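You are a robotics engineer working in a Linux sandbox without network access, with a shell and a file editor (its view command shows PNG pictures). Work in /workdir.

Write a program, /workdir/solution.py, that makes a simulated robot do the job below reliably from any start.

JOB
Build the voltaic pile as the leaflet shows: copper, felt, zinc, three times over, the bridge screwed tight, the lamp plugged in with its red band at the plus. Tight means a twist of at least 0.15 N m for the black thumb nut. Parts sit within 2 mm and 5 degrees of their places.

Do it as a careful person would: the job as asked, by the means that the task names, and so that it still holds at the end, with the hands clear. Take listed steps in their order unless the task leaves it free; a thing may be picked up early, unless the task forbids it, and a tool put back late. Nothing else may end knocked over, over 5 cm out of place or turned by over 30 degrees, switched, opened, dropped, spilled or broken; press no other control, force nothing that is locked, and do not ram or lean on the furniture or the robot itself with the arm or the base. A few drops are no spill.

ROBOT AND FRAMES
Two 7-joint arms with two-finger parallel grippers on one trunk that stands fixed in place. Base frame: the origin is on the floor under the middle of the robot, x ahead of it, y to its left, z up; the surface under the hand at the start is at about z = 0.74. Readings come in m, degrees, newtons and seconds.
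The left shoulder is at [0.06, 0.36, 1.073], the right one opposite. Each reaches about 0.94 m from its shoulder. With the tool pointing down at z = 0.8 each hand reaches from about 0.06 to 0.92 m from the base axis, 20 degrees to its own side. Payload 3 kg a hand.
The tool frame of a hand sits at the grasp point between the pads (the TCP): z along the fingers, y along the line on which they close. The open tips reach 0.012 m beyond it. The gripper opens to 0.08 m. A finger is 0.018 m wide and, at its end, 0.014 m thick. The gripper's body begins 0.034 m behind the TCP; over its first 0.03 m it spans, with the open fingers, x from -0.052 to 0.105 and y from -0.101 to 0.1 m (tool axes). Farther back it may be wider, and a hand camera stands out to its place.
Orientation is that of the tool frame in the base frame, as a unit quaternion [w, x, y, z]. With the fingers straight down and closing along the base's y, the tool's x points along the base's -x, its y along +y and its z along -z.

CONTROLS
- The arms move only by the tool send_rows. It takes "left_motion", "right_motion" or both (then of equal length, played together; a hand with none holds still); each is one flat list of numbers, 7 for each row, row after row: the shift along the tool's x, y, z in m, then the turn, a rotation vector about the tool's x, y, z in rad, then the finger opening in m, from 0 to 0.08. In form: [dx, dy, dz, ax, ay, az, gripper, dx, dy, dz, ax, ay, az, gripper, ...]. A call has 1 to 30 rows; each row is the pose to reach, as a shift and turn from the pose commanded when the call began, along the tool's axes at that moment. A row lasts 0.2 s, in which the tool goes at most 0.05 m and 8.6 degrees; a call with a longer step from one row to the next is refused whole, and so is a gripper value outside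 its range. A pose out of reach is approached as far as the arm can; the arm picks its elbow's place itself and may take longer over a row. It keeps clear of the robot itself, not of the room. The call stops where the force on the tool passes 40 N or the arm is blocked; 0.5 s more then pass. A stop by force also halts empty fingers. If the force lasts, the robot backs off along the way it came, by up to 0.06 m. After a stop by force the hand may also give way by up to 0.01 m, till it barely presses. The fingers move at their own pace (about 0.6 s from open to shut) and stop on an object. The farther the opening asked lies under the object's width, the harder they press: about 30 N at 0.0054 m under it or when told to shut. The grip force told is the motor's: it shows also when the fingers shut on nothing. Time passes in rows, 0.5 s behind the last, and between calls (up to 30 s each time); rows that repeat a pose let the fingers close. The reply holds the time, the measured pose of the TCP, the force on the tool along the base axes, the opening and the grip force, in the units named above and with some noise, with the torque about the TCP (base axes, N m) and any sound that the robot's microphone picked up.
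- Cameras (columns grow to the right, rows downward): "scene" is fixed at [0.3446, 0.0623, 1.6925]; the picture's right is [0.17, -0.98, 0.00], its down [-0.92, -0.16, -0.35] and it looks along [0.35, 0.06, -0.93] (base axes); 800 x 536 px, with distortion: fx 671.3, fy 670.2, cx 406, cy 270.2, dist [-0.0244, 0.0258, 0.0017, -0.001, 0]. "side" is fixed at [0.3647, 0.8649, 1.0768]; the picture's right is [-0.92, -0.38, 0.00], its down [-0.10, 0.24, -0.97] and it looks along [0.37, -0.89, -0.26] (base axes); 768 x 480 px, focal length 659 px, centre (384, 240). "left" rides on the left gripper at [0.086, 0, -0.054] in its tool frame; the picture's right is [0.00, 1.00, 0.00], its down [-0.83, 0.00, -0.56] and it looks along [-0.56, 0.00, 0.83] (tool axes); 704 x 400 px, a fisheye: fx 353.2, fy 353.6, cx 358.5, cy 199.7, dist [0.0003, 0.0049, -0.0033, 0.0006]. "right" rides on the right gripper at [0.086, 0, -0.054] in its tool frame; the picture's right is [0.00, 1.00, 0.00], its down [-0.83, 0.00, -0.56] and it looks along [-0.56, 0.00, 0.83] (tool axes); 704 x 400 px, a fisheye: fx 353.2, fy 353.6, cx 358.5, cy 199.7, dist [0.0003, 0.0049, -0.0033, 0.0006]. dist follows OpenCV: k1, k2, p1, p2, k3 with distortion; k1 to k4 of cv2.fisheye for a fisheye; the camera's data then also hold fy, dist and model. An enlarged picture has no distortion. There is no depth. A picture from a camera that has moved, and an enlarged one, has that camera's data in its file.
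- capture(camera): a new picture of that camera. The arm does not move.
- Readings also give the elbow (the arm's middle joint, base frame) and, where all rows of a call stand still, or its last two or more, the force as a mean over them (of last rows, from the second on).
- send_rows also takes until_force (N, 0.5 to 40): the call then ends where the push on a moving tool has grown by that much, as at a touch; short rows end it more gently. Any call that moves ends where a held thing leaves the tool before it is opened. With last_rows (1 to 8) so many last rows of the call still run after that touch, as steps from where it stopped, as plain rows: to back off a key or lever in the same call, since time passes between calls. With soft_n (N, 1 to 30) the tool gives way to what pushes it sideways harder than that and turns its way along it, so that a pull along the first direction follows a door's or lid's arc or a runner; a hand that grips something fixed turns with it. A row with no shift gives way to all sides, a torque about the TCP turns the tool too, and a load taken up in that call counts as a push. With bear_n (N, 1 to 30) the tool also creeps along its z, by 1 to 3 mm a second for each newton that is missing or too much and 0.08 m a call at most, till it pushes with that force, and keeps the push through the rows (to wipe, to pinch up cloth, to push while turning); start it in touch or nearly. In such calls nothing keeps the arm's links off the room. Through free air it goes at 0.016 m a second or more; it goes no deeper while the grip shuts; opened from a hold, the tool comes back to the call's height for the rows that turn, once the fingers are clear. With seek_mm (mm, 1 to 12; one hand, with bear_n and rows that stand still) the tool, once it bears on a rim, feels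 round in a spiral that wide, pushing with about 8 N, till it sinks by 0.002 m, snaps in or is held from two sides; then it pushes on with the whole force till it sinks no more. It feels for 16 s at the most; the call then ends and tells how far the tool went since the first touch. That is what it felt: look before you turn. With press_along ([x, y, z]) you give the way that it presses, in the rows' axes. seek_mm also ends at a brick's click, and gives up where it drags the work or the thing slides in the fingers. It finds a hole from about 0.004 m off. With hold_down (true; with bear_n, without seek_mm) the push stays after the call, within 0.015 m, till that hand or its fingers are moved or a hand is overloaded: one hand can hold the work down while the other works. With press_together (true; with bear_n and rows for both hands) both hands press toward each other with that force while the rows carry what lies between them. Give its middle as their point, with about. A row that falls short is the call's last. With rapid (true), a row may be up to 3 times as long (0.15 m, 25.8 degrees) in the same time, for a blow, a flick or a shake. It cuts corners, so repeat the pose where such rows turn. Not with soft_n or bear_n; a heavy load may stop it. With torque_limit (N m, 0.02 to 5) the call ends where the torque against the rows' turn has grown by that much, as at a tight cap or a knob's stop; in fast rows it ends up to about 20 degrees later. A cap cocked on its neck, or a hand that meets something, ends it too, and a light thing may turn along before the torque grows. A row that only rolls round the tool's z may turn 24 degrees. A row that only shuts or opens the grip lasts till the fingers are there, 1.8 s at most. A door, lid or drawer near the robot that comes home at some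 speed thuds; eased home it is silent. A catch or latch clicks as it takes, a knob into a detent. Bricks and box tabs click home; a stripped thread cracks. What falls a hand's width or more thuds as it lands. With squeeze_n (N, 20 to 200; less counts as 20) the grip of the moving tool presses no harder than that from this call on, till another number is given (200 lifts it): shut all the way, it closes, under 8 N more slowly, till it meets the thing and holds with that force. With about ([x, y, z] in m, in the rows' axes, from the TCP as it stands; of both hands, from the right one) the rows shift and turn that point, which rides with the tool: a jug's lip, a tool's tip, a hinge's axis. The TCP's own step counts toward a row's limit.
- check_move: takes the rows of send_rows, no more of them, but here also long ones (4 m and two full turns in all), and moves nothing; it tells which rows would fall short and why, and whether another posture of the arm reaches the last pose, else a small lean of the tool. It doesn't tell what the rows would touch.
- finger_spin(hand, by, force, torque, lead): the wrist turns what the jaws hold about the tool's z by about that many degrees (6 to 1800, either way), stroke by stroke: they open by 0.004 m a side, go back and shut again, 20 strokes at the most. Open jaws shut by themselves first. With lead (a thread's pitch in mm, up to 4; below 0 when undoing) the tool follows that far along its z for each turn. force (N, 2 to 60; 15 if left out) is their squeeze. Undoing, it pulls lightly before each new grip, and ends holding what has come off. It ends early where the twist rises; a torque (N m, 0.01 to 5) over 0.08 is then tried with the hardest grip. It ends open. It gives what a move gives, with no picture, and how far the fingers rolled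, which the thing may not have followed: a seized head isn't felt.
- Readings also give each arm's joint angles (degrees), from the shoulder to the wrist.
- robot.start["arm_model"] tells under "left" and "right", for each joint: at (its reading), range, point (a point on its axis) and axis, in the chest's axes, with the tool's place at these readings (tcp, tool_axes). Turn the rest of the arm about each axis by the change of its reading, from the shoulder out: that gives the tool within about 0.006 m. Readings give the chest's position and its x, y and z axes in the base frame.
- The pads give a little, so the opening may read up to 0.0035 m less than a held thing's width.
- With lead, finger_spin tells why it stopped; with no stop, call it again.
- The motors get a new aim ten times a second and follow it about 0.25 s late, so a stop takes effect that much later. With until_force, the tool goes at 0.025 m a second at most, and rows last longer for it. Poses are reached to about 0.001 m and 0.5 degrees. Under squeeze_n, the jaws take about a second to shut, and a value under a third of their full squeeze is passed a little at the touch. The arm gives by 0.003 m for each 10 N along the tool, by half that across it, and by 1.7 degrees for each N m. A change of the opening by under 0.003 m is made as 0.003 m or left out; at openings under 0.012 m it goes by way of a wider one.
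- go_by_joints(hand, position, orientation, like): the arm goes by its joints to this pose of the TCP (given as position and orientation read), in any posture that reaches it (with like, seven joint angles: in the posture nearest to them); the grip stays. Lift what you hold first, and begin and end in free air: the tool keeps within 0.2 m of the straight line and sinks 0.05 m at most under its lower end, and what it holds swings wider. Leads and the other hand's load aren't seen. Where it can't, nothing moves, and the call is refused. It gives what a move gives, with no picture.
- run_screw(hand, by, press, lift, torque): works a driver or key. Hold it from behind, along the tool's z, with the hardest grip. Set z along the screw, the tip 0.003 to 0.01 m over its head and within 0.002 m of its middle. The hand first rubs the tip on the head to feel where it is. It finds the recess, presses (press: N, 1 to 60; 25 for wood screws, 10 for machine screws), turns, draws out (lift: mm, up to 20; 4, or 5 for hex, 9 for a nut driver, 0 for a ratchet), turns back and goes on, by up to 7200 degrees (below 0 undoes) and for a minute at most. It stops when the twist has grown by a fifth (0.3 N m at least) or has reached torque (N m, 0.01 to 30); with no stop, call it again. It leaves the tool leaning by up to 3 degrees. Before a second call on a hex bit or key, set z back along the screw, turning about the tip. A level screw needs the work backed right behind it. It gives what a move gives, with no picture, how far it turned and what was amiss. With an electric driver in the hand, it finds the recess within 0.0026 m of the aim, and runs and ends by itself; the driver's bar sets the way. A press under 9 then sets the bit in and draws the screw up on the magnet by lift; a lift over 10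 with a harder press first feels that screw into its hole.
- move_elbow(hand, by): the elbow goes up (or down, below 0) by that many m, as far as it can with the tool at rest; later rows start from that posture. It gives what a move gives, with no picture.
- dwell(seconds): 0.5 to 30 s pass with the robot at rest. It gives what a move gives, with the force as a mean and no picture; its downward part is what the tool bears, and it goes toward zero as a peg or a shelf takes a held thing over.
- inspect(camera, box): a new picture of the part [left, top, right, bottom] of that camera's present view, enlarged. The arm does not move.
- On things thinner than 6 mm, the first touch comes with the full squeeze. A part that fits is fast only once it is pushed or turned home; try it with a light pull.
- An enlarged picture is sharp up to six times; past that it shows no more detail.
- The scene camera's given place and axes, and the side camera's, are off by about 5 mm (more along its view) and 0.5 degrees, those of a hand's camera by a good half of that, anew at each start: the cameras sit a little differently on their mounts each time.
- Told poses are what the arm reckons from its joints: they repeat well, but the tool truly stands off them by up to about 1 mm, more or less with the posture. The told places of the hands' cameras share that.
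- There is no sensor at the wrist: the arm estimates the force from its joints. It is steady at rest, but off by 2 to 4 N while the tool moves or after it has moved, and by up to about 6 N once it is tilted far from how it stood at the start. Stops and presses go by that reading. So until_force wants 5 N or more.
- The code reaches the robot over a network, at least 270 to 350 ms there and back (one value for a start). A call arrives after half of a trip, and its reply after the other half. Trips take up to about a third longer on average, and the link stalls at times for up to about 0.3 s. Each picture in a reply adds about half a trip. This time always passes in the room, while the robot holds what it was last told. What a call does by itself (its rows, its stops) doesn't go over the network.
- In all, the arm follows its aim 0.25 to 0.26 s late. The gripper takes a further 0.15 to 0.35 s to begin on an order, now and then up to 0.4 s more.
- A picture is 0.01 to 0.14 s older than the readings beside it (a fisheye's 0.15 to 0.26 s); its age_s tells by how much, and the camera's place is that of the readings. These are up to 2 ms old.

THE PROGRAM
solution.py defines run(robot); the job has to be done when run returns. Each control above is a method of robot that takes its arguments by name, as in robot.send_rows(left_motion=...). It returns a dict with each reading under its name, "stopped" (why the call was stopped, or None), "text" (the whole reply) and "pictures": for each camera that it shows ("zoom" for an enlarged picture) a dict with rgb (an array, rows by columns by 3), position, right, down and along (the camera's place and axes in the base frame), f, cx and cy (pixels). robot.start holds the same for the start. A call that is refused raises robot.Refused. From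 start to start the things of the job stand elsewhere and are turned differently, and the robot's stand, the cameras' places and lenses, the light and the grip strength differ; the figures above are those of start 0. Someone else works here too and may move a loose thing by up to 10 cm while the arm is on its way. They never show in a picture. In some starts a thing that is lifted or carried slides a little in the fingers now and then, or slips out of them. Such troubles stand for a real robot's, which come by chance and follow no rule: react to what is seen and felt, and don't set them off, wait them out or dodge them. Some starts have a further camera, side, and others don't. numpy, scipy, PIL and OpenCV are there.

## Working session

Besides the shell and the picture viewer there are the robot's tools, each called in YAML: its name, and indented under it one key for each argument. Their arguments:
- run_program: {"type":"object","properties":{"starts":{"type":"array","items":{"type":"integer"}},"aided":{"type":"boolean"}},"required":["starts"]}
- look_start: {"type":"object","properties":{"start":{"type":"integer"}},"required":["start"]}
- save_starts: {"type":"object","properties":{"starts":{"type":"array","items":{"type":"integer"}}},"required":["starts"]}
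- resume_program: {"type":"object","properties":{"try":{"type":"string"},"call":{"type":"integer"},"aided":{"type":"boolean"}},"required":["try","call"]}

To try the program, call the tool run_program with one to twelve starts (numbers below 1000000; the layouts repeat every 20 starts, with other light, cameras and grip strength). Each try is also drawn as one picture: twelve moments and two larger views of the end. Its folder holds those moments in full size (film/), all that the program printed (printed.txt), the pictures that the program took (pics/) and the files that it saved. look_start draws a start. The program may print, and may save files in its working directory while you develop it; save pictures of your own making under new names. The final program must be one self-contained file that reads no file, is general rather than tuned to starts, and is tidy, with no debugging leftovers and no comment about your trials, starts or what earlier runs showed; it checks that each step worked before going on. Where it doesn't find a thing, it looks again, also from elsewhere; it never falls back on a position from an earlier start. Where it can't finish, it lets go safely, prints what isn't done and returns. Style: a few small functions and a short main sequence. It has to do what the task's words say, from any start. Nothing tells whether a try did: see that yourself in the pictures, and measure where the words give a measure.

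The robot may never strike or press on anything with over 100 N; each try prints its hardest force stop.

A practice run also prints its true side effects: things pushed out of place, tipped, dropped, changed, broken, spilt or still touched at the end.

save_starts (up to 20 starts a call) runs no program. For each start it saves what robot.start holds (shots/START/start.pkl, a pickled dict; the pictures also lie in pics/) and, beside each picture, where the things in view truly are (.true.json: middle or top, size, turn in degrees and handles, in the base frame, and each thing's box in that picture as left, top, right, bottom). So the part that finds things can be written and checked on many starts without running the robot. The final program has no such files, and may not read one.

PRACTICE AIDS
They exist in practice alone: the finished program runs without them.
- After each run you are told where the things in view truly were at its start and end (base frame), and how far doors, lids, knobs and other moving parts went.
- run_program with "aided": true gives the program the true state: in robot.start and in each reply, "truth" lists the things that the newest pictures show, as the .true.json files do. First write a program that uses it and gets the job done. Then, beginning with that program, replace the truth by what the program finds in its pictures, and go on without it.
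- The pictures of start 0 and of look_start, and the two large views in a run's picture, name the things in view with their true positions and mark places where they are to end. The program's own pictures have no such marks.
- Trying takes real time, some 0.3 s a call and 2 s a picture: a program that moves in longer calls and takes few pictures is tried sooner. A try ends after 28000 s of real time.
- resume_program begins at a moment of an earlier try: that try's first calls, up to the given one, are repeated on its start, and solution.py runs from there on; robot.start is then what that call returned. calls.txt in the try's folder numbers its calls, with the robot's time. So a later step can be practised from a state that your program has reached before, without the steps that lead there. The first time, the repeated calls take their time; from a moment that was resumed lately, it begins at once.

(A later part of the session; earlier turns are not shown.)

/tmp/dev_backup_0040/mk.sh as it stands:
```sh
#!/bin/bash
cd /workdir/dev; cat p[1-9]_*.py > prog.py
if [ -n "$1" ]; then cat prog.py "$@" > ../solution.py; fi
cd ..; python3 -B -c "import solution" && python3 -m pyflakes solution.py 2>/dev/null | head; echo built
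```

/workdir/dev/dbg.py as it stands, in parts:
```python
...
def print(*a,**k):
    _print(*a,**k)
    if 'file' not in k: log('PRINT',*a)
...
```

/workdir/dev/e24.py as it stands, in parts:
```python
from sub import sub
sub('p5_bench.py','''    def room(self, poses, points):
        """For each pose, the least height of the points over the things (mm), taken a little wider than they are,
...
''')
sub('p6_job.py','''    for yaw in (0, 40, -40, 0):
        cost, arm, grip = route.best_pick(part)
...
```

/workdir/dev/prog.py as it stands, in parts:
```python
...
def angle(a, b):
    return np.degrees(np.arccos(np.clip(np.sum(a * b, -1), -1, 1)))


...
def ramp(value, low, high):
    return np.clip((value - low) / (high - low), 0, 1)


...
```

```bash
cd /workdir/dev; sed -n 481,960p ../solution.py
```

```text
    """Spots like the model's of that colour, as points at the height of its top."""
    size = model.spots[colour]
    step = max(2, size / 10)
    span = np.arange(-radius - 3 * size, radius + 3 * size, step) * MM
    grid = np.stack(np.broadcast_arrays(around[0] + span[:, None], around[1] + span,
                                        TABLE + (model.levels[0] + 2 * model.half[2]) * MM), -1)
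    plane = view.colour_at(colour, grid).astype(np.float32)
    spot = cv2.GaussianBlur(plane, (0, 0), 0.5 * size / step) - cv2.GaussianBlur(plane, (0, 0), 1.3 * size / step)
    peaks = (spot == maximum_filter(spot, int(2 * size / step))) & (spot > 0.12)
    peaks &= view.inside(view.project(grid)) & (np.linalg.norm(grid[..., :2] - around[:2], axis=-1) < radius * MM)
    return grid[peaks][np.argsort(-spot[peaks])[:10]]


def paint_fit(view, model, seed, rest):
    """The pose near a seed in which the model, resting in that way, covers its colours best."""
    size, random = max(model.half), np.random.default_rng(0)
    offsets = np.linspace(-1, 1, 7) * (18 if RED in model.spots else size / 4)
    steps = [(dx, dy, 0, 0, 0, yaw) for dx, dy, yaw in product(offsets, offsets, model.turnings(rest, 15))]
    poses = nudge(pose((*seed[:2], TABLE + model.levels[0] * MM)), steps) @ rest
    for scale in 0.75 ** np.arange(9):
        best = poses[paint_match(view, model, poses)[0].argmax()]
        spread = np.array([size / 8, size / 8, 0, 0, 0, 5]) * scale
        poses = nudge(best, np.vstack([np.zeros(6), random.normal(size=(60, 6)) * spread]))
    return best


def rated(view, model, T, share, doubt):
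    """A fitted pose with its quality. Seen edge on, a flat thing would fit any line."""
    absurd = model.edge_on(T, unit(view.pose[:3, 3] - T[:3, 3])) or not -6 < model.level(T) < HOLDER_TOP + 1
    return T, share * paint_match(view, model, T)[1] - doubt - 0.12 * (model.level(T) > model.support + 3) - absurd


def settle(view, model, guess, unlikely=0.0):
    """Fits a thing that is seen about as guessed. Most likely it lies flat at a known height, but it may lean."""
    ray, fits = model.centre(guess) - view.pose[:3, 3], []
    leans = model.is_flat() and 0.1 < abs(guess[2, 2]) < 0.9
    for level in model.levels:
        start = shift(*ray / ray[2] * (level - model.level(guess))) @ guess
        for spread, doubt in ((FLAT, 0.15 * leans), (LEANING, 0.15)):
            T, share = fit(view, model, start, spread, (3, 2, 1.4, 1, 0.6))
            fits.append(rated(view, model, T, share, unlikely + doubt + 0.03 * (level != model.levels[0])))
    return best_first(fits)[0]


def guesses(view, model, around, radius):
    """Poses within radius mm of a point in which the model has about the right colours."""
    poses = [paint_fit(view, model, seed, rest) for colour in model.spots
             for seed, rest in product(seeds(view, model, colour, around, radius), model.rests + model.props)]
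    return [T for T in poses if paint_match(view, model, T)[1] > 0.45]


def detect(view, model, around, radius):
    """The poses of the things like the model within radius mm of a point, the likeliest first."""
    kept = []
    for T, quality in best_first(settle(view, model, guess) for guess in guesses(view, model, around, radius)):
        ray = unit(model.centre(T) - view.pose[:3, 3])
        offsets = [np.linalg.norm(np.cross(model.centre(other) - model.centre(T), ray)) for other in kept]
        if quality > 0.25 and min(offsets, default=1) > 1.8 * min(model.half[:2]) * MM:
            kept.append(T)
    return kept


def identify(view, model, hint):
    """The likeliest pose of a thing that was last seen at the hint, and its quality."""
    found = [settle(view, model, levelled(hint, 30)), rated(view, model, *fit(view, model, hint, LEANING), 0.15)]
    found += [settle(view, model, guess, 0.04) for guess in guesses(view, model, model.centre(hint), 35)]
    for T, quality in best_first(found)[:6]:
        if quality > 0.25 and best_first(found)[0][1] < 0.75:
            found.append(rated(view, model, *best_fit(view, model, T, LEANING, enough=0.9), 0.15))
    return best_first(found)[0]


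# ---------------------------------------------------------------- one arm and its camera

CLEAR = TABLE + 0.1     # nothing of the kit reaches this height
UPPER_ARM, FOREARM, WRIST_OFFSET, HAND = 0.3266, 0.3928, 0.088, 0.207     # the arm's lengths, m
FOREARM_CRANK = 0.21    # rad between the forearm's axis and the line from the elbow to the wrist


def hand_pose(position, yaw, lean=0):
    """The tool pointing down. At yaw 0 its camera is on the robot's side; lean lifts the camera's side."""
    return pose(position) @ turn("z", yaw) @ turn("y", 180 + lean)


def parked(sign):
    return hand_pose((0.38, 0.03 + 0.41 * sign, 1.0), -30 * sign)


def hand_shape(jaws):
    """Points on the fingers, palm, camera and wrist, in the tool frame."""
    j = jaws / 2
    sheets = [(-9, 9, j - 3, j + 14.5, 12), (-9, 9, j, j + 16, -7), (-10, 10, j, j + 27, -20),
              (-21, 21, 0, 101, -34), (-31, -31, 0, 101, -50), (31, 31, 0, 101, -50), (-52, -28, 0, 18, -43),
              (38, 66, 0, 5, -76), (74, 74, 0, 13, -61), (84, 84, 0, 13, -54), (94, 94, 0, 13, -47),
              (102, 102, 0, 13, -57), (109, 109, 0, 13, -68)]     # from x, to x, from y, to y, z
    points = [(x, y * side, z) for x0, x1, y0, y1, z in sheets for side in (1, -1)
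              for x in np.linspace(x0, x1, int(np.ceil((x1 - x0) / 9)) + 1)
              for y in np.linspace(y0, y1, int(np.ceil((y1 - y0) / 9)) + 1)]
    wrist = [(r * np.cos(a), r * np.sin(a), z) for r, z in ((48, -100), (65, -125), (70, -160), (70, -200), (70, -240))
             for a in np.arange(0, 6.2, 0.26)]
    return np.array(points + wrist) * MM


class Arm:
    def __init__(self, robot, side):
        self.robot, self.side, self.sign = robot, side, 1 if side == "left" else -1
        self.shoulder = np.add(robot.start["chest position"], [0.06, 0.36 * self.sign, 0])
        self.base, self.fix, self.wood = np.eye(4), np.eye(4), None
        self.jaws = 80                                       # the opening asked for, mm
        self.load, self.held, self.width = None, None, 0     # the kind, pose and width of the part in the hand
        self.note(robot.start)
        self.lens = View(robot.start["pictures"][side])
        self.mount = inv(self.pose) @ self.lens.told

    def note(self, reply):
        w, x, y, z = reply[self.side + "_orientation"]
        self.pose = self.base @ pose(reply[self.side + "_position"], Rotation.from_quat([x, y, z, w]).as_matrix())
        self.opening, self.reply = reply[self.side + "_opening"] / MM, reply

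    def do(self, control, **arguments):
        """Calls one of the robot's controls. Gives the reason why it stopped early, if it did."""
        try:
            self.note(control(**arguments))
        except self.robot.Refused as refusal:
            raise Mishap(f"the robot refused a move ({refusal})") from refusal
        return self.reply["stopped"] or ""

    def bearing(self, point):
        ahead = point - self.shoulder
        return np.degrees(np.arctan2(ahead[..., 1], ahead[..., 0]))

    def twist(self, T):
        """How far the wrist is turned from the middle of its range, and the yaw counted from that middle."""
        middle = self.bearing(T[..., :3, 3]) - 45 * self.sign
        twist = (heading(T) - middle + 180) % 360 - 180
        return twist, middle + twist

    def posture(self, T):
        """With the elbow up: the wrist's distance from the shoulder, and the sine of its bend against the forearm."""
        along = T[..., :3, 2]
        flange = T[..., :3, 3] - HAND * along - self.shoulder
        wrist = flange - WRIST_OFFSET * unit(flange - along * np.sum(flange * along, -1, keepdims=True))
        stretch = np.linalg.norm(wrist, axis=-1)
        fold = np.arccos(np.minimum(1, (stretch ** 2 + FOREARM ** 2 - UPPER_ARM ** 2) / (2 * FOREARM * stretch)))
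        slope = (np.arcsin(unit(wrist)[..., 2]) - fold - FOREARM_CRANK)[..., None]
        return stretch, np.sum(along * (unit(wrist * [1, 1, 0]) * np.sin(slope) - Z * np.cos(slope)), -1)

    def strain(self, T):
        """How awkward each pose is for the arm; infinite where it is out of reach or too near the other hand."""
        stretch, bend = self.posture(T)
        tilt = angle(T[..., :3, 2], -Z)
        twist = abs(self.twist(T)[0]) + 0.6 * tilt
        to_other = np.minimum(*(np.linalg.norm((point - parked(-self.sign)[:3, 3])[..., :2], axis=-1)
                                for point in (T[..., :3, 3], T[..., :3, 3] - HAND * T[..., :3, 2])))
        possible = (twist < 155) & (tilt < 62) & (stretch < 0.712) & (bend > 0.22) & (to_other > 0.19)
        near_limits = ramp(stretch, 0.69, 0.712) ** 2 + ramp(to_other, 0.25, 0.19)
        return np.where(possible, (twist / 120) ** 2 + (tilt / 25) ** 2 + 3 * near_limits, np.inf)

    def send(self, poses, start, **options):
        """Plays the poses as rows; tells whether the call ran to its end."""
        steps = inv(start) @ np.array(poses)
        rows = np.column_stack([steps[:, :3, 3], Rotation.from_matrix(steps[:, :3, :3]).as_rotvec(),
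                                np.full(len(steps), self.jaws * MM)])
        stopped = self.do(self.robot.send_rows, **{self.side + "_motion": rows.ravel().tolist()}, **options)
        if "left the tool" in stopped:
            self.do(self.robot.dwell, seconds=1.5)
        if self.load and self.opening < 0.7 * self.width:
            self.load = None
            self.grip(self.width + 12)
            raise Mishap("the part slipped out of the fingers")
        return not stopped

    def move(self, goal, pace=40, **options):
        """Goes straight to the goal at pace mm a row, turning the way that the wrist allows."""
        start = self.pose
        if gap(start, goal)[1] < 0.35:
            goal = pose(goal[:3, 3], start[:3, :3])
        spin = self.twist(goal)[1] - self.twist(start)[1]
        way, lean = difference(start, goal)[:3], difference(start, turn("z", -spin) @ goal)[3:]
        n = int(np.ceil(max(np.linalg.norm(way) / pace, (abs(spin) + np.linalg.norm(lean)) / 8, 0.1)))
        poses = [nudge(nudge(start, [*way * s, *lean * s]), [0, 0, 0, 0, 0, spin * s]) for s in np.arange(n + 1) / n]
        poses += [poses[-1]] * 4
        batch = 6 if np.linalg.norm(lean) > 32 else 18 if abs(spin) > 90 else 30
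        for i in range(0, n, batch):
            if i and not options:
                self.lift_elbow()
            if not self.send(poses[i + 1:i + 1 + batch], poses[i], **options):
                return False
        return True

    def rise(self, height, pace=40, **options):
        return self.move(shift(z=height) @ self.pose, pace, **options)

    def press(self, force, rows, **options):
        """Pushes straight down with that force."""
        self.send([self.pose] * rows, self.pose, bear_n=force, press_along=(-self.pose[2, :3]).tolist(), **options)

    def height_over(self, T):
        return (self.pose[2, 3] - T[2, 3]) / MM

    def underside(self, T):
        """The height of the lowest point of the hand and its load."""
        lowest = carry(T, hand_shape(self.jaws))[:, 2].min()
        return min(lowest, carry(T @ self.held, np.vstack(solids(self.load)))[:, 2].min()) if self.load else lowest

    def reach(self, goal):
        for pace in (30 if self.load else 45, 20):
            self.move(goal, pace)
            if (gap(self.pose, goal) < 4).all():
                return
        self.retreat()
        raise Mishap(f"the {self.side} hand didn't get where it was sent")

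    def retreat(self):
        """Takes an arm that is stuck, or whose wrist has flipped over, back to the posture in which it began."""
        home = np.array([0.5, 0.25 * self.sign, 1.0])
        self.rise(max(0, CLEAR - self.underside(self.pose)) / MM)
        self.move(pose(0.6 * home + 0.4 * self.pose[:3, 3], self.pose[:3, :3]))
        if self.underside(self.pose) > CLEAR + 0.04:
            self.do(self.robot.go_by_joints, hand=self.side, position=home.tolist(), orientation=[0, 0, 1, 0],
                    like=self.robot.start[self.side + "_joint angles"])

    def lift_elbow(self):
        """Brings an elbow that has swung out sideways back up, away from the room's walls."""
        ahead = unit((self.pose[:3, 3] - 0.2 * self.pose[:3, 2] - self.shoulder) * [1, 1, 0])
        if abs(np.cross(ahead, self.reply[self.side + "_elbow"] - self.shoulder)[2]) > 0.055:
            self.do(self.robot.move_elbow, hand=self.side, by=0.3)

    def travel(self, goal, jaws=None):
        """Goes to the goal by a way that leads over everything on the table; empty jaws open on the way."""
        height = CLEAR + max(T[2, 3] - self.underside(T) for T in (self.pose, goal))
        up, over = (shift(z=max(0, height - T[2, 3]) / MM) @ T for T in (self.pose, goal))
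        far = apart(self.pose, goal) > 8 or gap(self.pose, goal)[1] > 8
        if far and gap(up, self.pose)[0] > 3:
            self.reach(up)
        if far:
            self.lift_elbow()
        if jaws and not self.load:
            self.jaws = jaws
        if far and gap(over, goal)[0] > 3:
            self.reach(over)
        self.reach(goal)

    def grip(self, opening):
        self.jaws = opening
        self.send([self.pose] * 2, self.pose)

    def spin(self, force):
        """Screws the nut between the jaws down by up to two turns. Gives the fingers' turn and whether it got hard."""
        stopped = self.do(self.robot.finger_spin, hand=self.side, by=720, force=force, torque=TWIST, lead=PITCH)
        self.load, self.jaws = None, self.opening
        return self.reply.get("fingers rolled", 0), "twist" in stopped or "too hard" in stopped

    def let_go(self):
        opening, self.load = min(80, self.opening + (16 if self.load == "felt" else 10)), None
        self.grip(opening)

    def park(self):
        if gap(self.pose, parked(self.sign))[0] > 20:
            self.travel(parked(self.sign))

    def watch(self, point, distance=280, yaw=0, lean=20):
        """Brings the camera to face the point from so many mm away, more slantwise where the reach is short."""
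        for slant in sorted(range(-28, 44, 4), key=abs):
            T = turn("z", self.bearing(point)) @ turn("y", -slant) @ hand_pose((0, 0, 0), yaw, lean)
            camera = T @ self.mount
            T[:3, 3] = point - unit(camera[:3, 2] - 0.15 * camera[:3, 1]) * distance * MM - camera[:3, 3]
            T[2, 3] += max(0, CLEAR - self.underside(T))
            if self.strain(T) < 4 + abs(slant) / 4:
                return self.travel(T, 80)
        raise Mishap(f"the {self.side} camera can't be brought there")

    def look(self, point=None, radius=None):
        """The whole picture, or an enlarged one of what lies within radius mm of the point."""
        if point is None:
            picture = self.robot.capture(camera=self.side)["pictures"][self.side]
        else:
            self.lens.pose = self.pose @ self.mount @ self.fix
            distance = np.linalg.norm(point - self.lens.pose[:3, 3]) / MM
            half = np.clip(self.lens.focal[0] * np.arctan2(radius, distance), 30, 199)
            middle = np.clip(self.lens.project(point), half, self.lens.size - half)
            box = [int(edge) for edge in (*middle - half, *middle + half)]
            picture = self.robot.inspect(camera=self.side, box=box)["pictures"]["zoom"]
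        return View(picture, self.base, self.fix, self.wood)

    def look_at(self, model, T):
        return self.look(model.centre(T), min(130, 1.3 * max(model.half) + 10))


def calibrate(arm, stand):
    """Finds how the camera truly sits on the hand, from five views of the stand. Gives the stand's pose."""
    views = []
    for distance, yaw, lean in ((244, 0, 0), (222, -60, 0), (240, 0, 30), (233, 30, -10), (220, 60, 25)):
        arm.watch(stand[:3, 3], distance, yaw - 20 * arm.sign, lean)
        views.append(arm.look(stand[:3, 3], 120))
    for spread in (5, 2, 1, 1):
        seen = []
        for view in views:
            view.pose = view.told @ arm.fix
            reaches = np.array([2, 1.4, 1, 0.6, 0.4, 0.3]) * (spread + 1)
            seen.append(inv(view.pose) @ fit(view, MODELS["stand"], stand, np.full(6, spread), reaches)[0])

        def misses(x):
            fix, place = nudge(np.eye(4), x[:6]), nudge(stand, [*x[6:9], 0, 0, x[9]])
            errors = [difference(place, view.told @ fix @ T) * [1, 1, 1, 2, 2, 2] for view, T in zip(views, seen)]
            return np.concatenate([*errors, x[:3] / 30, x[3:6] / 3])

        x = least_squares(misses, np.zeros(10), loss="soft_l1", f_scale=0.3).x
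        arm.fix, stand = nudge(np.eye(4), x[:6]), nudge(stand, [*x[6:9], 0, 0, x[9]])
    if abs(misses(x)).mean() > 0.5:
        arm.fix = np.eye(4)
        raise Mishap("the views of the stand don't agree")
    lift = shift(z=(TABLE - stand[2, 3]) / MM + STAND_TOP)
    arm.base = lift @ arm.base
    arm.note(arm.reply)
    return lift @ stand


# ---------------------------------------------------------------- what stands and lies where

@dataclass(eq=False)
class Part:
    kind: str
    pose: np.ndarray
    quality: float = 1.0

    def has_strayed(self):
        model = MODELS[self.kind]
        return abs(model.level(self.pose) - model.levels[0]) > 2

    def overlaps(self, other):
        a, b = MODELS[self.kind], MODELS[other.kind]
        distance = np.hypot(*(a.centre(self.pose) - b.centre(other.pose))[:2]) / MM
        return distance < 0.7 * (min(a.half[:2]) + min(b.half[:2]))


def leaflet_steps():
    """The parts in the order in which they go on, each with its seat on the stand."""
    steps, height = [], PLATE_TOP
    for kind in ("copper", "felt", "zinc") * 3:
        steps.append(Part(kind, shift(POST_X, 0, height)))
        height += 2 * MODELS[kind].half[2]
    steps.append(Part("bridge", shift((POST_X + STUD_X) / 2, 0, height)))
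    steps += [Part("nut", shift(x, 0, height + 4)) for x in (POST_X, STUD_X)]
    return steps + [Part("plug", shift(SOCKET_X))]


class Relief:
    """The heights of the things on the table. Behind them the leaflet leans back from x = wall."""
    CORNER, CELL = np.array([0.1, -0.9]), 2 * MM

    def __init__(self, things, wall=2):
        heights = np.full((900, 550), TABLE, np.float32)
        for points in sorted(things, key=lambda points: points[:, 2].max()):
            cv2.fillConvexPoly(heights, cv2.convexHull(self.cells(points)), points[:, 2].max())
        slope = TABLE + 1.25 * (self.CORNER[0] + np.arange(550) * self.CELL - wall)
        heights = np.maximum(heights, slope.astype(np.float32))
        small, large = (cv2.getStructuringElement(cv2.MORPH_ELLIPSE, (n, n)) for n in (3, 7))
        self.layers = [cv2.dilate(heights, small), cv2.dilate(heights, large), cv2.erode(heights, large)]

    def cells(self, points):
        return np.clip((points[..., :2] - self.CORNER) / self.CELL + 0.5, 0, (549, 899)).astype(np.int32)

    def heights(self, poses, points):
        """For each pose, the points' heights over the things (mm), taken a little wider than they are,
        much wider, and narrower."""
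        points = carry(poses.astype(np.float32), points.astype(np.float32))
        col, row = np.moveaxis(self.cells(points), -1, 0)
        return [(points[..., 2] - layer[row, col]) / MM for layer in self.layers]

    def room(self, poses, points):
        return [heights.min(-1) for heights in self.heights(poses, points)]


class Bench:
    """The two arms, and all that they have seen."""

    def __init__(self, robot):
        self.arms = [Arm(robot, "left"), Arm(robot, "right")]
        self.todo, self.placed, self.loose, self.lost = leaflet_steps(), [], [], Counter()
        self.stand, self.holder, self.boards, self.pegs, self.wall = None, None, [], [], 1.0
        self.arm, self.aim, self.tight, self.vain_searches = None, None, False, 0
        self.spent, self.tried = [], []             # in this step: hand poses not to be repeated, ends of slides
        self.last_seen = np.array([0.65, -0.4])     # where a search begins: at first, at the table's right end

    def use(self, arm):
        for other in self.arms:
            if other is not arm:
                other.park()
        self.arm = arm
        return arm

    def give_up_aim(self):
        """Keeps later plans away from the pose that the hand was last sent to."""
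        self.spent, self.aim = self.spent + [self.aim] * bool(self.aim), None

    def arm_for(self, point):
        return self.arms[int(point[1] < 0.1)]

    def get_ready(self):
        for arm in self.arms:
            self.use(arm).watch(np.array([0.47, 0.2 * arm.sign, TABLE]))
            arm.wood = arm.look().wood
            self.stand = keep_trying(lambda: calibrate(arm, self.find_stand(arm)), 3)
        self.search()
        self.note_boards()
        if self.holder is None:
            raise Mishap("the bridge isn't to be seen")
        self.use(self.arm_for(self.holder[:3, 3])).watch(self.holder[:3, 3], 170)
        self.check_holder(self.arm)

    def find_stand(self, arm):
        model = MODELS["stand"]
        for x, y, yaw in ((0.65, 0.08, 0), (0.6, -0.05, 30), (0.6, 0.2, -30), (0.5, 0.08, 0)):
            spot = np.array([x, y, TABLE])
            arm.watch(spot, 300, yaw)
            for T in guesses(arm.look(), model, spot, 280):
                T, share = best_fit(arm.look_at(model, T), model, T, np.array([5, 5, 3, 1, 1, 2]), enough=0.8)
                if share > 0.45:
                    return levelled(T)
        raise Mishap("the stand isn't to be seen")

    def check_stand(self, arm):
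        """Measures the stand anew, and looks for it if it is gone. Gives the motion from its old pose to the new."""
        model, old = MODELS["stand"], self.stand
        T, share = best_fit(arm.look_at(model, old), model, old, np.array([2, 2, 0.2, 0.05, 0.05, 1]), enough=0.35)
        self.stand = T if share > 0.3 else self.find_stand(arm)
        self.stand[2, 3] = old[2, 3]
        return self.stand @ inv(old)

    def check_holder(self, arm):
        """Measures the plug's holder anew, unless it is hidden. Gives the motion from its old pose to the new."""
        model, old = MODELS["holder"], self.holder
        T, share = best_fit(arm.look(old[:3, 3], 45), model, old, np.array([5, 5, 0.5, 0.05, 0.05, 3]))
        self.holder = T if share > 0.5 else old
        return self.holder @ inv(old)

    def free_spot(self, arm):
        """A pose of the hand, upright, over bare table."""
        spots = [np.array([x, y * arm.sign, TABLE]) for x in (0.47, 0.41) for y in (0.2, 0.1, 0.3)]
        relief = self.relief()
        spot = max(spots, key=lambda spot: relief.room(pose(spot), area(100))[1])
        return hand_pose(spot, arm.bearing(spot))

    def over_stand(self, x, height, arms):
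        """The arm that best reaches that point over the stand's middle line, and its pose with the jaws across it."""
        hands = [hand_pose((self.stand @ shift(x, 0, height))[:3, 3], heading(self.stand) + yaw) for yaw in (0, 180)]
        return min(product(arms, hands), key=lambda way: (way[0].strain(way[1]), abs(way[0].twist(way[1])[0])))

    def missing(self):
        known = [part.kind for part in self.loose] + [arm.load for arm in self.arms]
        return Counter(step.kind for step in self.todo) - Counter(known)

    def search(self):
        """Looks the table over, beginning where something was last seen, till all parts are accounted for."""
        inner = product((0.54, 0.73), (-0.32, -0.14, 0.04, 0.22, 0.4))
        outer = product((0.37, 0.63, 0.8), (-0.38, -0.22, -0.05, 0.13, 0.31, 0.5))
        for spots, yaw in (([self.last_seen] * bool(self.boards), 0), (inner, 0), (outer, 40)):
            for spot in sorted(spots, key=lambda spot: np.linalg.norm((spot - self.last_seen) * [1, 2])):
                self.lost &= self.missing()
                if self.missing() == self.lost:
                    return
                with suppress(Mishap):
                    self.scan(np.array([*spot, TABLE]), yaw)
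        self.lost = self.missing()

    def scan(self, spot, yaw):
        """Renews what is known of the loose parts round a spot."""
        arm = self.use(self.arm_for(spot))
        arm.watch(spot, yaw=yaw * -arm.sign)
        view, found = arm.look(spot, 150), []
        for kind in Counter(step.kind for step in self.todo):
            for T in detect(view, MODELS[kind], spot, 150):
                known = [part for part in self.loose
                         if part.kind == kind and apart(part.pose, T) < 6 and part.quality > 0.6]
                if known or self.on_post(T):
                    found += known
                else:
                    found += [part for part in [self.look_closely(kind, T)] if part.quality > 0.45]
        found += [part for part in self.loose if apart(part.pose, pose(spot)) > 90]
```

```bash
cd /workdir/dev; sed -n 961,1451p ../solution.py
```

```text
        self.loose = []
        for part in sorted(found, key=lambda part: -part.quality):
            if self.missing()[part.kind] and not any(map(part.overlaps, self.loose)):
                self.loose.append(part)

    def look_closely(self, kind, T):
        """The part as an enlarged picture shows it at or near the pose."""
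        model, floor = MODELS[kind], Relief([carry(self.stand, block(110, 60)), *self.boards])
        if self.boards:
            round_about = carry(pose((*model.centre(T)[:2], TABLE)), area(int(max(model.half)) + 8))
            model = replace(model, support=-Relief(self.fixtures()).room(np.eye(4), round_about)[1])
        view = self.arm.look_at(model, T)
        T, quality = identify(view, model, T)
        while floor.room(T, model.body())[2] < -0.3:     # a picture tells the distance least well
            T = shift(*unit(view.pose[:3, 3] - T[:3, 3]) / 2) @ T
        return Part(kind, T, quality)

    def on_post(self, T):
        return any(apart(T, self.stand @ shift(x)) < 15 for x in (POST_X, STUD_X))

    def note_boards(self):
        """The boards, their pegs and the plug's holder are where the parts first lie on them."""
        for part in self.loose:
            foot = pose([*part.pose[:2, 3], TABLE])
            if part.kind == "bridge":
                foot = foot @ turn("z", (heading(part.pose) + 90) % 180 - 90)
                self.holder = foot @ shift(-119, -4.5, HOLDER_TOP) @ turn("z", 90)
                self.boards.append(carry(foot @ shift(-50, 15), block(111, 91, BOARD_TOP)))
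                self.boards.append(carry(self.holder, block(15, 22)))
                self.pegs += [carry(foot @ shift(x), block(3.5, 17, 23)) for x in (-26.5, 21.5)]
            elif part.kind in ("copper", "felt", "zinc"):
                self.boards.append(carry(foot, block(38, 38, BOARD_TOP)))
                self.pegs.append(carry(foot, drum(11, 21)))
        self.wall = max([points[:, 0].max() + 0.012 for points in self.boards] + [self.stand[0, 3] + 0.11])

    def fixtures(self):
        """The stand with all that is built on it, the boards and their pegs."""
        things = [carry(self.stand, block(110, 60)), carry(self.stand @ shift(STUD_X), drum(8, 46.5))]
        things += [carry(self.stand @ shift(x), drum(4, POST_TOP)) for x in (POST_X, STUD_X)]
        things += [carry(self.stand @ step.pose, solid) for step in self.placed for solid in solids(step.kind)]
        return things + self.boards + self.pegs

    def relief(self, without=None):
        parts = [carry(part.pose, solid) for part in self.loose if part is not without for solid in solids(part.kind)]
        wall = max([self.wall] + [part.pose[0, 3] + 0.022 for part in [*self.loose, without] if part])
        return Relief(self.fixtures() + parts, wall)


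def keep_trying(action, times):
    for _ in range(times - 1):
        try:
            return action()
        except Mishap as mishap:
            print(f"Trying again: {mishap}.")
    return action()


# ---------------------------------------------------------------- choosing hands and grips

def grips(kind):
    """The ways to hold a part: poses of the tool in the part's frame, and how little each one is liked."""
    model, ways = MODELS[kind], []

    def add(jaws, lean, bite, aside=0.0, dislike=0.0):     # the fingertips go bite mm past the part's middle
        grip = shift(*model.middle) @ jaws @ turn("y", 180 + lean) @ shift(aside, 0, bite - 12)
        ways.append((grip, dislike + 0.2 * abs(bite - 3.5) + abs(aside) / 5 + abs(jaws[0, 3]) / MM / 20))

    if kind == "plug":
        for yaw, lean, bite in product(range(0, 360, 90), range(0, 360, 10), (5.5, 3, 0.5)):
            add(turn("z", yaw), lean, bite, dislike=yaw % 180 > 0)
        for roll, lean in product((90, -90), range(0, 360, 15)):     # by its rim, clear of the lamp and the pins
            add(turn("x", roll), lean, -max(5.5, 3.5 + 9.5 * abs(np.cos(np.radians(lean)))))
    else:
        holds = {"bridge": [shift(x) for x in (0, -5, 5, -20, 20, -38, 38)], "nut": [np.eye(4), turn("y", 180)]}
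        for jaws, lean in product(holds.get(kind, [np.eye(4)]), range(-50, 60, 10)):
            low = (model.half[2] - 1 - 4 * abs(np.sin(np.radians(lean)))) / np.cos(np.radians(lean))
            bite, aside = (3.5, 3) if kind == "nut" else (4, 5)
            add(jaws, lean, bite)
            add(jaws, lean, min(bite - 1, low), aside * np.sign(lean))     # with the tips' corners, off a flat top
    if kind == "nut":
        for roll, bite in product((90, -90), (7, 3)):     # by its faces
            add(turn("x", roll), 0, bite, dislike=2)
    return map(np.array, zip(*ways))


def jaws_for(kind, grip):
    """The opening that clears the part."""
    return np.ptp(grip[..., :3, 1] @ MODELS[kind].body().T, axis=-1) / MM + 8


class Route:
    """The ways to get a part to its seat. It may be put down and taken anew on the bare table in front,
    to change hands or the grip, and the plug also upright in its holder."""

    def __init__(self, bench, step, source=None):
        self.bench, self.kind, self.relief = bench, step.kind, bench.relief(source)
        tips = (0, 10, -10) if step.kind == "nut" else (0,)     # set down tipped, a nut falls onto its side or collar
        yaws = range(0, 360, max(MODELS[step.kind].symmetry, 15))
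        self.turns = np.array([turn("z", yaw) @ turn("y", tip) for tip, yaw in product(tips, yaws)])
        self.tipped = np.where(self.turns[:, 2, 2:3] < 0.99, np.inf, 0)
        self.names, self.stops = map(np.array, zip(*self.possible_stops(step)))
        self.grips, dislikes = grips(step.kind)
        costs = np.array([self.stop_costs(arm, self.grips) for arm in bench.arms])     # arm, stop, turn, grip
        put, take = costs.min(2), (costs + self.tipped).min(2)
        self.to_go = np.where(self.names == "seat", 0, np.inf)
        for _ in range(4):
            self.in_hand = (put + self.to_go[:, None]).min(1) + dislikes
            self.to_go = np.minimum(self.to_go, 6 + (take + self.in_hand[:, None]).min((0, 2)))

    def possible_stops(self, step):
        """The names and poses of the places where the part can be let go, its seat first."""
        model = MODELS[step.kind]
        seat = step.pose if step.kind in ("nut", "plug") else shift(step.pose[0, 3] / MM, 0, POST_TOP - ON_POST)
        stops = [("seat", self.bench.stand @ seat)]
        if step.kind == "plug":
            stops += [("holder", self.bench.holder @ shift(z=3) @ turn("z", yaw)) for yaw in (0, 180)]
        lying = [turn("z", yaw) @ rest for rest in model.rests for yaw in model.turnings(rest, 30)]
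        for y in (-0.18, 0.03, 0.24):
            spots = [pose((x, y, TABLE)) for x in (0.47, 0.41)]
            free = [spot for spot in spots if self.relief.room(spot, area(60))[1] > -1]
            stops += [("table", spot @ T) for spot, T in product(free[:1], lying) if model.level(spot @ T) < 1]
        return stops

    def costs(self, arm, places, grips, caution=0.0):
        """How awkward it is to hold the part at each place, in each of its like turns, with each grip."""
        hands = places[:, None, None] @ self.turns[:, None] @ grips
        costs = arm.strain(hands)
        jaws = np.broadcast_to(jaws_for(self.kind, grips).round(), costs.shape)
        for opening in np.unique(jaws):
            open_to = np.isfinite(costs) & (jaws == opening)
            close, wide, _ = self.relief.room(hands[open_to], hand_shape(opening))
            cramped = 2 * ramp(wide, 0.4, -2) + 0.5 * ramp(wide, 4, 0) + caution * ramp(close, 2.2, 0.4)
            costs[open_to] += np.where(close > 0.4, cramped, np.inf)
        repeats = [ramp(np.linalg.norm(hands[..., :3, 3] - T[:3, 3], axis=-1), 40 * MM, 0)
                   * ramp(angle(hands[..., :3, 0], T[:3, 0]), 40, 0) for side, T in self.bench.spent if side == arm.side]
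        return costs + 4 * sum(repeats) ** 2

    def stop_costs(self, arm, grips):
        costs = self.costs(arm, self.stops, grips, caution=2.5) + 2 * np.isinf(self.tipped)
        tilt = angle(grips[:, :3, 2], -Z)
        centred = np.linalg.norm(grips[:, :2, 3], axis=1) < 2 * MM
        costs[0] += np.where((tilt < 4) & centred if self.kind == "nut" else tilt < 32, self.tipped, np.inf)
        return costs

    def best_pick(self, part):
        """The cost, the arm and the grip for taking the part from where it lies."""
        costs = np.array([self.costs(arm, part.pose[None], self.grips)[0] for arm in self.bench.arms])
        costs += self.in_hand[:, None] + self.tipped
        arm, copy, grip = np.unravel_index(costs.argmin(), costs.shape)
        return costs.min(), self.bench.arms[arm], self.turns[copy] @ self.grips[grip]

    def best_slide(self, part):
        """The shift that brings a part to where it is best taken, or else nearer, past as few things as can be."""
        model = MODELS[self.kind]
        lying, downhill = (levelled(part.pose, axis=2), part.pose[:3, 2]) if model.is_flat() else (part.pose, Z)
        lying = shift(*(model.centre(part.pose) - model.centre(lying))[:2] / MM,
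                      model.level(part.pose) - model.level(lying)) @ lying
        ways = np.array([turn("z", a)[:3, 0] * length for a, length in product(range(0, 360, 20), (20, 40, 60, 90))])
        stages = [nudge(lying, np.hstack([ways * share, 0 * ways])) for share in np.arange(1, 7) / 6]
        blocked = np.mean([self.relief.heights(poses, model.paint[:, :3])[0] < 0 for poses in stages], (0, 2))
        picks = np.min([(self.costs(arm, stages[-1], self.grips) + in_hand + self.tipped).min((1, 2))
                        for arm, in_hand in zip(self.bench.arms, self.in_hand)], 0)
        costs = np.minimum(picks - min(picks.min(), 1000), 10 + ways[:, 0] / 20) - 6 * abs(unit(ways) @ downhill)
        costs += np.linalg.norm(ways, axis=1) * (3 * blocked + 0.03)
        ends = stages[-1][:, :2, 3]
        costs += 3 * sum(np.linalg.norm(ends - spot, axis=1) < 30 * MM for spot in self.bench.tried) ** 2
        self.bench.tried += [lying[:2, 3], ends[costs.argmin()]]
        return ways[costs.argmin()]

    def best_touch(self, part, way):
        """The cost, the arm and its pose for dragging the part along the way with the shut fingertips on its top."""
        model = MODELS[self.kind]
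        top = np.r_[model.centre(part.pose)[:2], carry(part.pose, model.body())[:, 2].max()]
        leads = (12 * part.pose[2, 2],) if model.is_flat() else (0, 4, 8)
        hands = np.array([hand_pose(top + unit(way) * lead * MM, yaw, lean) @ shift(z=-12)
                          for lead, yaw, lean in product(leads, range(0, 360, 15), (0, 15, -15, 30, -30))])
        stages = np.array([shift(*way * share) @ hands for share in (0, 0.5, 1)])
        room = self.relief.room(stages, hand_shape(0))[0].min(0) + 9 * np.sin(np.radians(angle(hands[:, :3, 2], -Z)))
        costs = np.array([arm.strain(stages).max(0) + 3 * np.maximum(0, 1 - room) for arm in self.bench.arms])
        arm, hand = np.unravel_index(costs.argmin(), costs.shape)
        return costs.min(), self.bench.arms[arm], hands[hand]

    def best_stop(self, arm):
        """Where the part in the hand should go next: the stop's name and the part's pose there."""
        costs = self.stop_costs(arm, inv(arm.held)[None])[..., 0] + self.to_go[:, None]
        stop, copy = np.unravel_index(costs.argmin(), costs.shape)
        return (self.names[stop], self.stops[stop] @ self.turns[copy]) if np.isfinite(costs.min()) else (None, None)


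# ---------------------------------------------------------------- taking and putting down

def pick_up(bench, step):
    """Takes a part for this step, with the hand and the grip that serve best."""
    bench.search()
    routes = {part: Route(bench, step, part) for part in bench.loose if part.kind == step.kind}
    if not routes:
        bench.lost.clear()
        bench.vain_searches += 1
        raise Mishap(f"no {step.kind} is to be seen")
    part = min(routes, key=lambda part: routes[part].best_pick(part)[0] - 100 * part.has_strayed())
    route, bench.last_seen = routes[part], part.pose[:2, 3]
    bench.loose.remove(part)
    for yaw in (0, 40, -40, 0):
        cost, arm, grip = route.best_pick(part)
        if np.isfinite(cost):
            bench.aim = arm.side, part.pose @ grip
            bench.use(arm).travel(shift(z=60) @ part.pose @ grip, jaws_for(step.kind, grip))
        elif yaw or MODELS[step.kind].edge_on(part.pose, Z):
            break
        else:
            bench.use(bench.arm_for(part.pose[:3, 3])).watch(part.pose[:3, 3], 150, yaw, 0)
        expected, part = part.pose, bench.look_closely(step.kind, part.pose)
        if part.quality < 0.27:
            raise Mishap(f"the {step.kind} is no longer where it was")
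        part.pose = MODELS[step.kind].turned_like(part.pose, expected)
        if np.isfinite(cost) and (gap(expected, part.pose) < (4, 6)).all():
            bench.give_up_aim()     # whatever comes of this grip, it needn't be tried twice
            return close_on(arm, part, grip)
    slide_free(bench, route, part)


def slide_free(bench, route, part):
    """Presses the shut fingertips on a part that can't be gripped where it is, and slides it into the open."""
    way, height = route.best_slide(part), np.ptp(carry(part.pose, MODELS[part.kind].body())[:, 2]) / MM
    cost, arm, hand = route.best_touch(part, way)
    if cost > 20:
        raise Mishap(f"no hand can get at the {part.kind} where it lies")
    bench.use(arm).travel(shift(z=60) @ hand)
    arm.grip(0)
    arm.move(shift(z=15) @ hand, 10, until_force=10)
    arm.move(shift(z=-height) @ hand, 2, until_force=6)
    arm.send([shift(*way * share) @ arm.pose for share in np.linspace(0, 1, 11)], arm.pose,
             bear_n=6, press_along=(-arm.pose[2, :3]).tolist())
    bench.last_seen = arm.pose[:2, 3]
    arm.rise(30)


def close_on(arm, part, grip):
    model, hand, width = MODELS[part.kind], part.pose @ grip, arm.jaws - 8
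    arm.move(shift(z=25) @ hand, 20, until_force=15)
    if not arm.move(hand, 5, until_force=8) and gap(arm.pose, hand)[0] > 2:
        arm.rise(30)
        raise Mishap(f"the hand met something on its way to the {part.kind}")
    arm.grip(0)
    if not (-11 if part.kind == "felt" else -4.5) < arm.opening - width < 2:
        arm.grip(width + 8)
        raise Mishap(f"the fingers didn't close well on the {part.kind}")
    arm.load, arm.held, arm.width = part.kind, inv(arm.pose) @ part.pose, arm.opening
    if model.symmetry == 1:
        arm.held = arm.held @ turn("z", heading(inv(arm.held)))
    arm.held[1, 3] -= model.centre(arm.held)[1]
    arm.rise(20, 5)


def check_load(arm):
    """Measures how the part sits between the fingers. Tells whether it was seen."""
    model = MODELS[arm.load].squashed(arm.opening + 0.3) if arm.load == "felt" else MODELS[arm.load]
    expected, axes = arm.pose @ arm.held, arm.pose[:3, :3]
    view = arm.look_at(model, expected)
    T, share = best_fit(view, model, expected, np.array([3, 0.7, 3, 0.5, 8, 0.5]), axes)
    unturned = fit(view, model, pose(T[:3, 3], expected[:3, :3]), (1, 0.7, 1, 0.05, 0.05, 0.05), axes=axes)
    if gap(expected, T)[1] < 4 and unturned[1] > share - 0.05:
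        T, share = unturned
    shiny = arm.load == "bridge"     # seen at a slant, it mirrors the room
    seen = (shiny and share > 0.7) or min(share, paint_match(view, model, T)[1]) > 0.35
    arm.held = inv(arm.pose) @ T if seen else arm.held
    return seen


def hover(bench, arm, step):
    """Brings the part over its next stop and measures both. Gives the stop's name and the part's pose there."""
    above = shift(z=49)
    for slack in (1, 1, 1.5, 2):
        name, place = Route(bench, step).best_stop(arm)
        if name is None:
            break
        bench.aim = arm.side, place @ inv(arm.held)
        arm.travel(above @ place @ inv(arm.held))
        if not check_load(arm):
            break
        if name == "seat":
            place = bench.check_stand(arm) @ place
        elif name == "holder":
            place = bench.check_holder(arm) @ place
        if (gap(arm.pose, above @ place @ inv(arm.held)) / slack < (3 if arm.load == "nut" else 6, 4)).all():
            return name, place
    bench.give_up_aim()
    return None, None


def approach(arm, hand, height):
    """Goes down in two stages, so that the arm settles just short of that height over the hand's pose."""
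    for more in (15, 3):
        if not arm.move(shift(z=height + more) @ hand, 8, until_force=12):
            arm.rise(20)
            raise Mishap(f"the {arm.load} met something too soon")


def thread(arm, hand, at_least):
    """Lowers the part to the hand's pose. If it sticks more than at_least mm short, feels for the way in."""
    arm.move(hand, 3, until_force=10)
    for _ in range(2):
        if arm.height_over(hand) > at_least:
            arm.press(6, 3, seek_mm=2)
    if arm.height_over(hand) > at_least:
        arm.rise(25, 5)
        raise Mishap(f"the {arm.load} caught on the way in")


def lay_down(bench, arm, place=None):
    """Puts the part on the table, at the given pose or else on any free spot."""
    hand = place @ inv(arm.held) if place is not None else bench.free_spot(arm)
    arm.travel(shift(z=12 - (arm.underside(hand) - TABLE) / MM) @ hand)
    arm.rise(-13, 1, until_force=6)
    T = levelled(arm.pose @ arm.held, 30)
    bench.loose.append(Part(arm.load, shift(z=-MODELS[arm.load].level(T)) @ T))
    arm.let_go()


def stand_in_holder(bench, arm, place):
    hand = place @ inv(arm.held)
    approach(arm, hand, PIN - 3)
    thread(arm, hand, 4)
    arm.let_go()
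    bench.loose.append(Part("plug", shift(z=-3) @ place))


# ---------------------------------------------------------------- building

def slip_on(bench, arm, step, hand):
    """Threads a disc or the bridge on, and takes it as far down as the hand can go."""
    approach(arm, hand, ON_POST)
    if step.kind == "felt":     # the grip pinches its hole, so it slides down by itself
        thread(arm, hand, 4)
    else:
        depths = np.arange(0, POST_TOP - ON_POST - step.pose[2, 3] / MM, 0.5)
        hands = np.array([shift(z=-depth) @ hand for depth in depths])
        depth = depths[bench.relief().room(hands, hand_shape(arm.opening + 6))[0] > 2.5].max(initial=0)
        thread(arm, shift(z=-depth) @ hand, depth + 1)
    arm.let_go()


def screw_on(bench, arm, step, hand):
    approach(arm, hand, THREAD)
    arm.move(shift(z=3) @ hand, 1.5, until_force=6)
    bench.tight = tighten(arm, hand)


def tighten(arm, hand):
    """Runs the nut down, lightly at first, till the full twist has twice failed to turn it. Tells whether it has."""
    height, firm = arm.height_over(hand), 0
    for _ in range(12):
        rolled, hard = arm.spin(15 if height > 1.5 else 40)
        height = max(0, height - rolled / 360 * PITCH)
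        firm += hard and rolled < 25 and height < 1.5
        if firm == 2:
            return True
        arm.move(shift(z=height) @ hand, 5, until_force=10)
    return False


def plug_in(bench, arm, step, hand):
    approach(arm, hand, PIN)
    thread(arm, hand, PIN - 2)
    for force, sideways in ((28, 4), (30, 2)):
        arm.press(force, 12, soft_n=sideways)
        if "snap" in arm.reply.get("heard", ""):
            break
    arm.let_go()


def drive_home(bench, step):
    """Finishes a part that has stuck short of its seat: turns a nut on, pushes anything else with the fingertips."""
    x, z = POST_X if step.kind == "bridge" else step.pose[0, 3] / MM, step.pose[2, 3] / MM
    height = {"nut": z + 17, "plug": 24}.get(step.kind, max(z + 2 * MODELS[step.kind].half[2] + 12, POST_TOP - 32))
    arm, hand = bench.over_stand(x, height, bench.arms)
    bench.use(arm).travel(shift(z=POST_TOP + 45 - height) @ hand)
    hand = bench.check_stand(arm) @ hand
    arm.travel(shift(z=POST_TOP + 16 - height) @ hand, 38 if step.kind == "nut" else 14)
    reached = arm.move(hand, 1.5, until_force=30 if step.kind == "plug" else 12)
    bench.tight = step.kind == "nut" and reached and tighten(arm, hand)


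def is_seated(bench, step):
    """Looks, from up to three sides, whether the part sits on the stand as it should."""
    model, arm = MODELS[step.kind], bench.arm
    arm.rise(max(0, 65 + 20 * (step.kind == "plug") - arm.height_over(bench.stand @ step.pose)))
    for yaw in (None, -30, 40):
        if yaw:
            arm.watch((bench.stand @ step.pose)[:3, 3], 170, yaw * arm.sign, 0)
            bench.check_stand(arm)
        seat = bench.stand @ step.pose
        view = arm.look_at(model, seat)
        T, share = fit(view, model, seat, (0.7, 0.7, 3, 1, 1, 2), (4, 2.5, 1.5, 1, 0.6))
        if min(share, paint_match(view, model, T)[1]) > 0.42 and apart(T, seat) < 4 and abs(difference(seat, T)[2]) < 3:
            return bench.tight or step.kind != "nut"
    return False


def has_arrived(bench, step):
    """Tells whether a part that has just left the hand is in its place. If it lies nowhere else, it is driven home."""
    bench.last_seen, missing = bench.arm.pose[:2, 3], bench.missing()[step.kind]
    if missing == bench.lost[step.kind] or apart(bench.arm.pose, bench.stand @ step.pose) > 80:
        return False
    if attempt(is_seated, bench, step):
        return True
    bench.search()
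    if bench.missing()[step.kind] < missing:
        return False
    for _ in range(2):
        attempt(drive_home, bench, step)
        if attempt(is_seated, bench, step):
            return True
    raise Mishap(f"the {step.kind} is neither in its place nor anywhere else to be seen")


def advance(bench, step):
    """Takes the part one stop further: to its seat on the stand, or to where it can be gripped better."""
    arm = bench.arm
    name, place = hover(bench, arm, step)
    if name == "seat":
        {"nut": screw_on, "plug": plug_in}.get(step.kind, slip_on)(bench, arm, step, place @ inv(arm.held))
    else:
        (stand_in_holder if name == "holder" else lay_down)(bench, arm, place)


def attempt(action, bench, step):
    """Gives the action's result; a mishap is told, and the pose that led to it is avoided from then on."""
    try:
        return action(bench, step)
    except Mishap as mishap:
        print(f"Step {len(bench.placed) + 1}: {mishap}.")
        bench.give_up_aim()


def install(bench, step):
    """Does one step of the leaflet; after a mishap it is taken up again from how things then lie."""
    bench.spent, bench.tried, bench.tight, bench.vain_searches = [], [], False, 0
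    for _ in range(20):
        if not bench.arm.load:
            attempt(pick_up, bench, step)
        if bench.arm.load:
            attempt(advance, bench, step)
            if has_arrived(bench, step):
                return
        if bench.vain_searches == 4:
            break
    raise Mishap(f"the {step.kind} wouldn't go on")


def draw_nearer(bench):
    """Slides the stand a little toward the robot by its stud, if its sockets are out of easy reach."""
    sockets = (bench.stand @ shift(SOCKET_X, 0, 20))[:3, 3]
    if min(arm.strain(hand_pose(sockets, arm.bearing(sockets))) for arm in bench.arms) < 3.2:
        return
    arm, hand = bench.over_stand(STUD_X, 33, [bench.arm_for(bench.holder[:3, 3])])
    bench.use(arm).travel(shift(z=77) @ hand, 32)
    hand = bench.check_stand(arm) @ hand
    arm.travel(shift(z=50) @ hand, 32)
    if arm.move(hand, 8, until_force=8):
        arm.grip(0)
        way = shift(*unit((arm.shoulder - sockets) * [1, 1, 0]) * 38)
        arm.move(way @ arm.pose, 4, until_force=25)
        bench.stand = way @ bench.stand
        arm.grip(32)
    arm.rise(75)
    bench.check_stand(arm)


def clear_hands(bench):
    for arm in sorted(bench.arms, key=lambda arm: -arm.pose[0, 3]):
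        with suppress(Mishap):
            if arm.load:
                lay_down(bench, arm)
        with suppress(Mishap):
            arm.park()


def run(robot):
    bench = Bench(robot)
    try:
        bench.get_ready()
        with suppress(Mishap):
            draw_nearer(bench)
        while bench.todo:
            install(bench, bench.todo[0])
            bench.placed.append(bench.todo.pop(0))
    except Exception as mishap:     # whatever it is, the hands still have to let go and get clear
        print(f"Giving up: {mishap}.")
    clear_hands(bench)
    print("Not done: " + ", ".join(step.kind for step in bench.todo) + "." if bench.todo else "The pile is built.")
```

```bash
cd /workdir/dev; python3 - <<'E'
import re
p='p6_job.py' if 'repeats = [' in open('p6_job.py').read() else 'p5_bench.py'
s=open(p).read()
old='''                   * ramp(angle(hands[..., :3, 0], T[:3, 0]), 40, 0) for side, T in self.bench.spent if side == arm.side]
'''
new='''                   * ramp(angle(hands[..., :3, 0], T[:3, 0]), 40, 0)
                   for side, T in self.bench.spent if side == arm.side]
'''
assert old in s
open(p,'w').write(s.replace(old,new))
print(p)
E
./mk.sh; cp prog.py ../solution.py; python3 lint.py; awk 'length>120{print FILENAME": "FNR": "length}' ../solution.py; md5sum ../solution.py; cp prog.py cand_0845.py
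```

```text
p5_bench.py
built
unused globals ['run']
Mishap unused methods []
Model unused methods []
View unused methods []
Arm unused methods []
Part unused methods []
Relief unused methods []
Bench unused methods []
Route unused methods []
unused locals screw_on {'step'}
unused locals plug_in {'step', 'bench'}
unused attrs set()
longest [(22, 'plug_model'), (24, 'grips'), (24, 'seek_edges'), (27, 'calibrate'), (28, 'pick_up')]
562b24e14e2126291f9415792b17f1aa  ../solution.py
```

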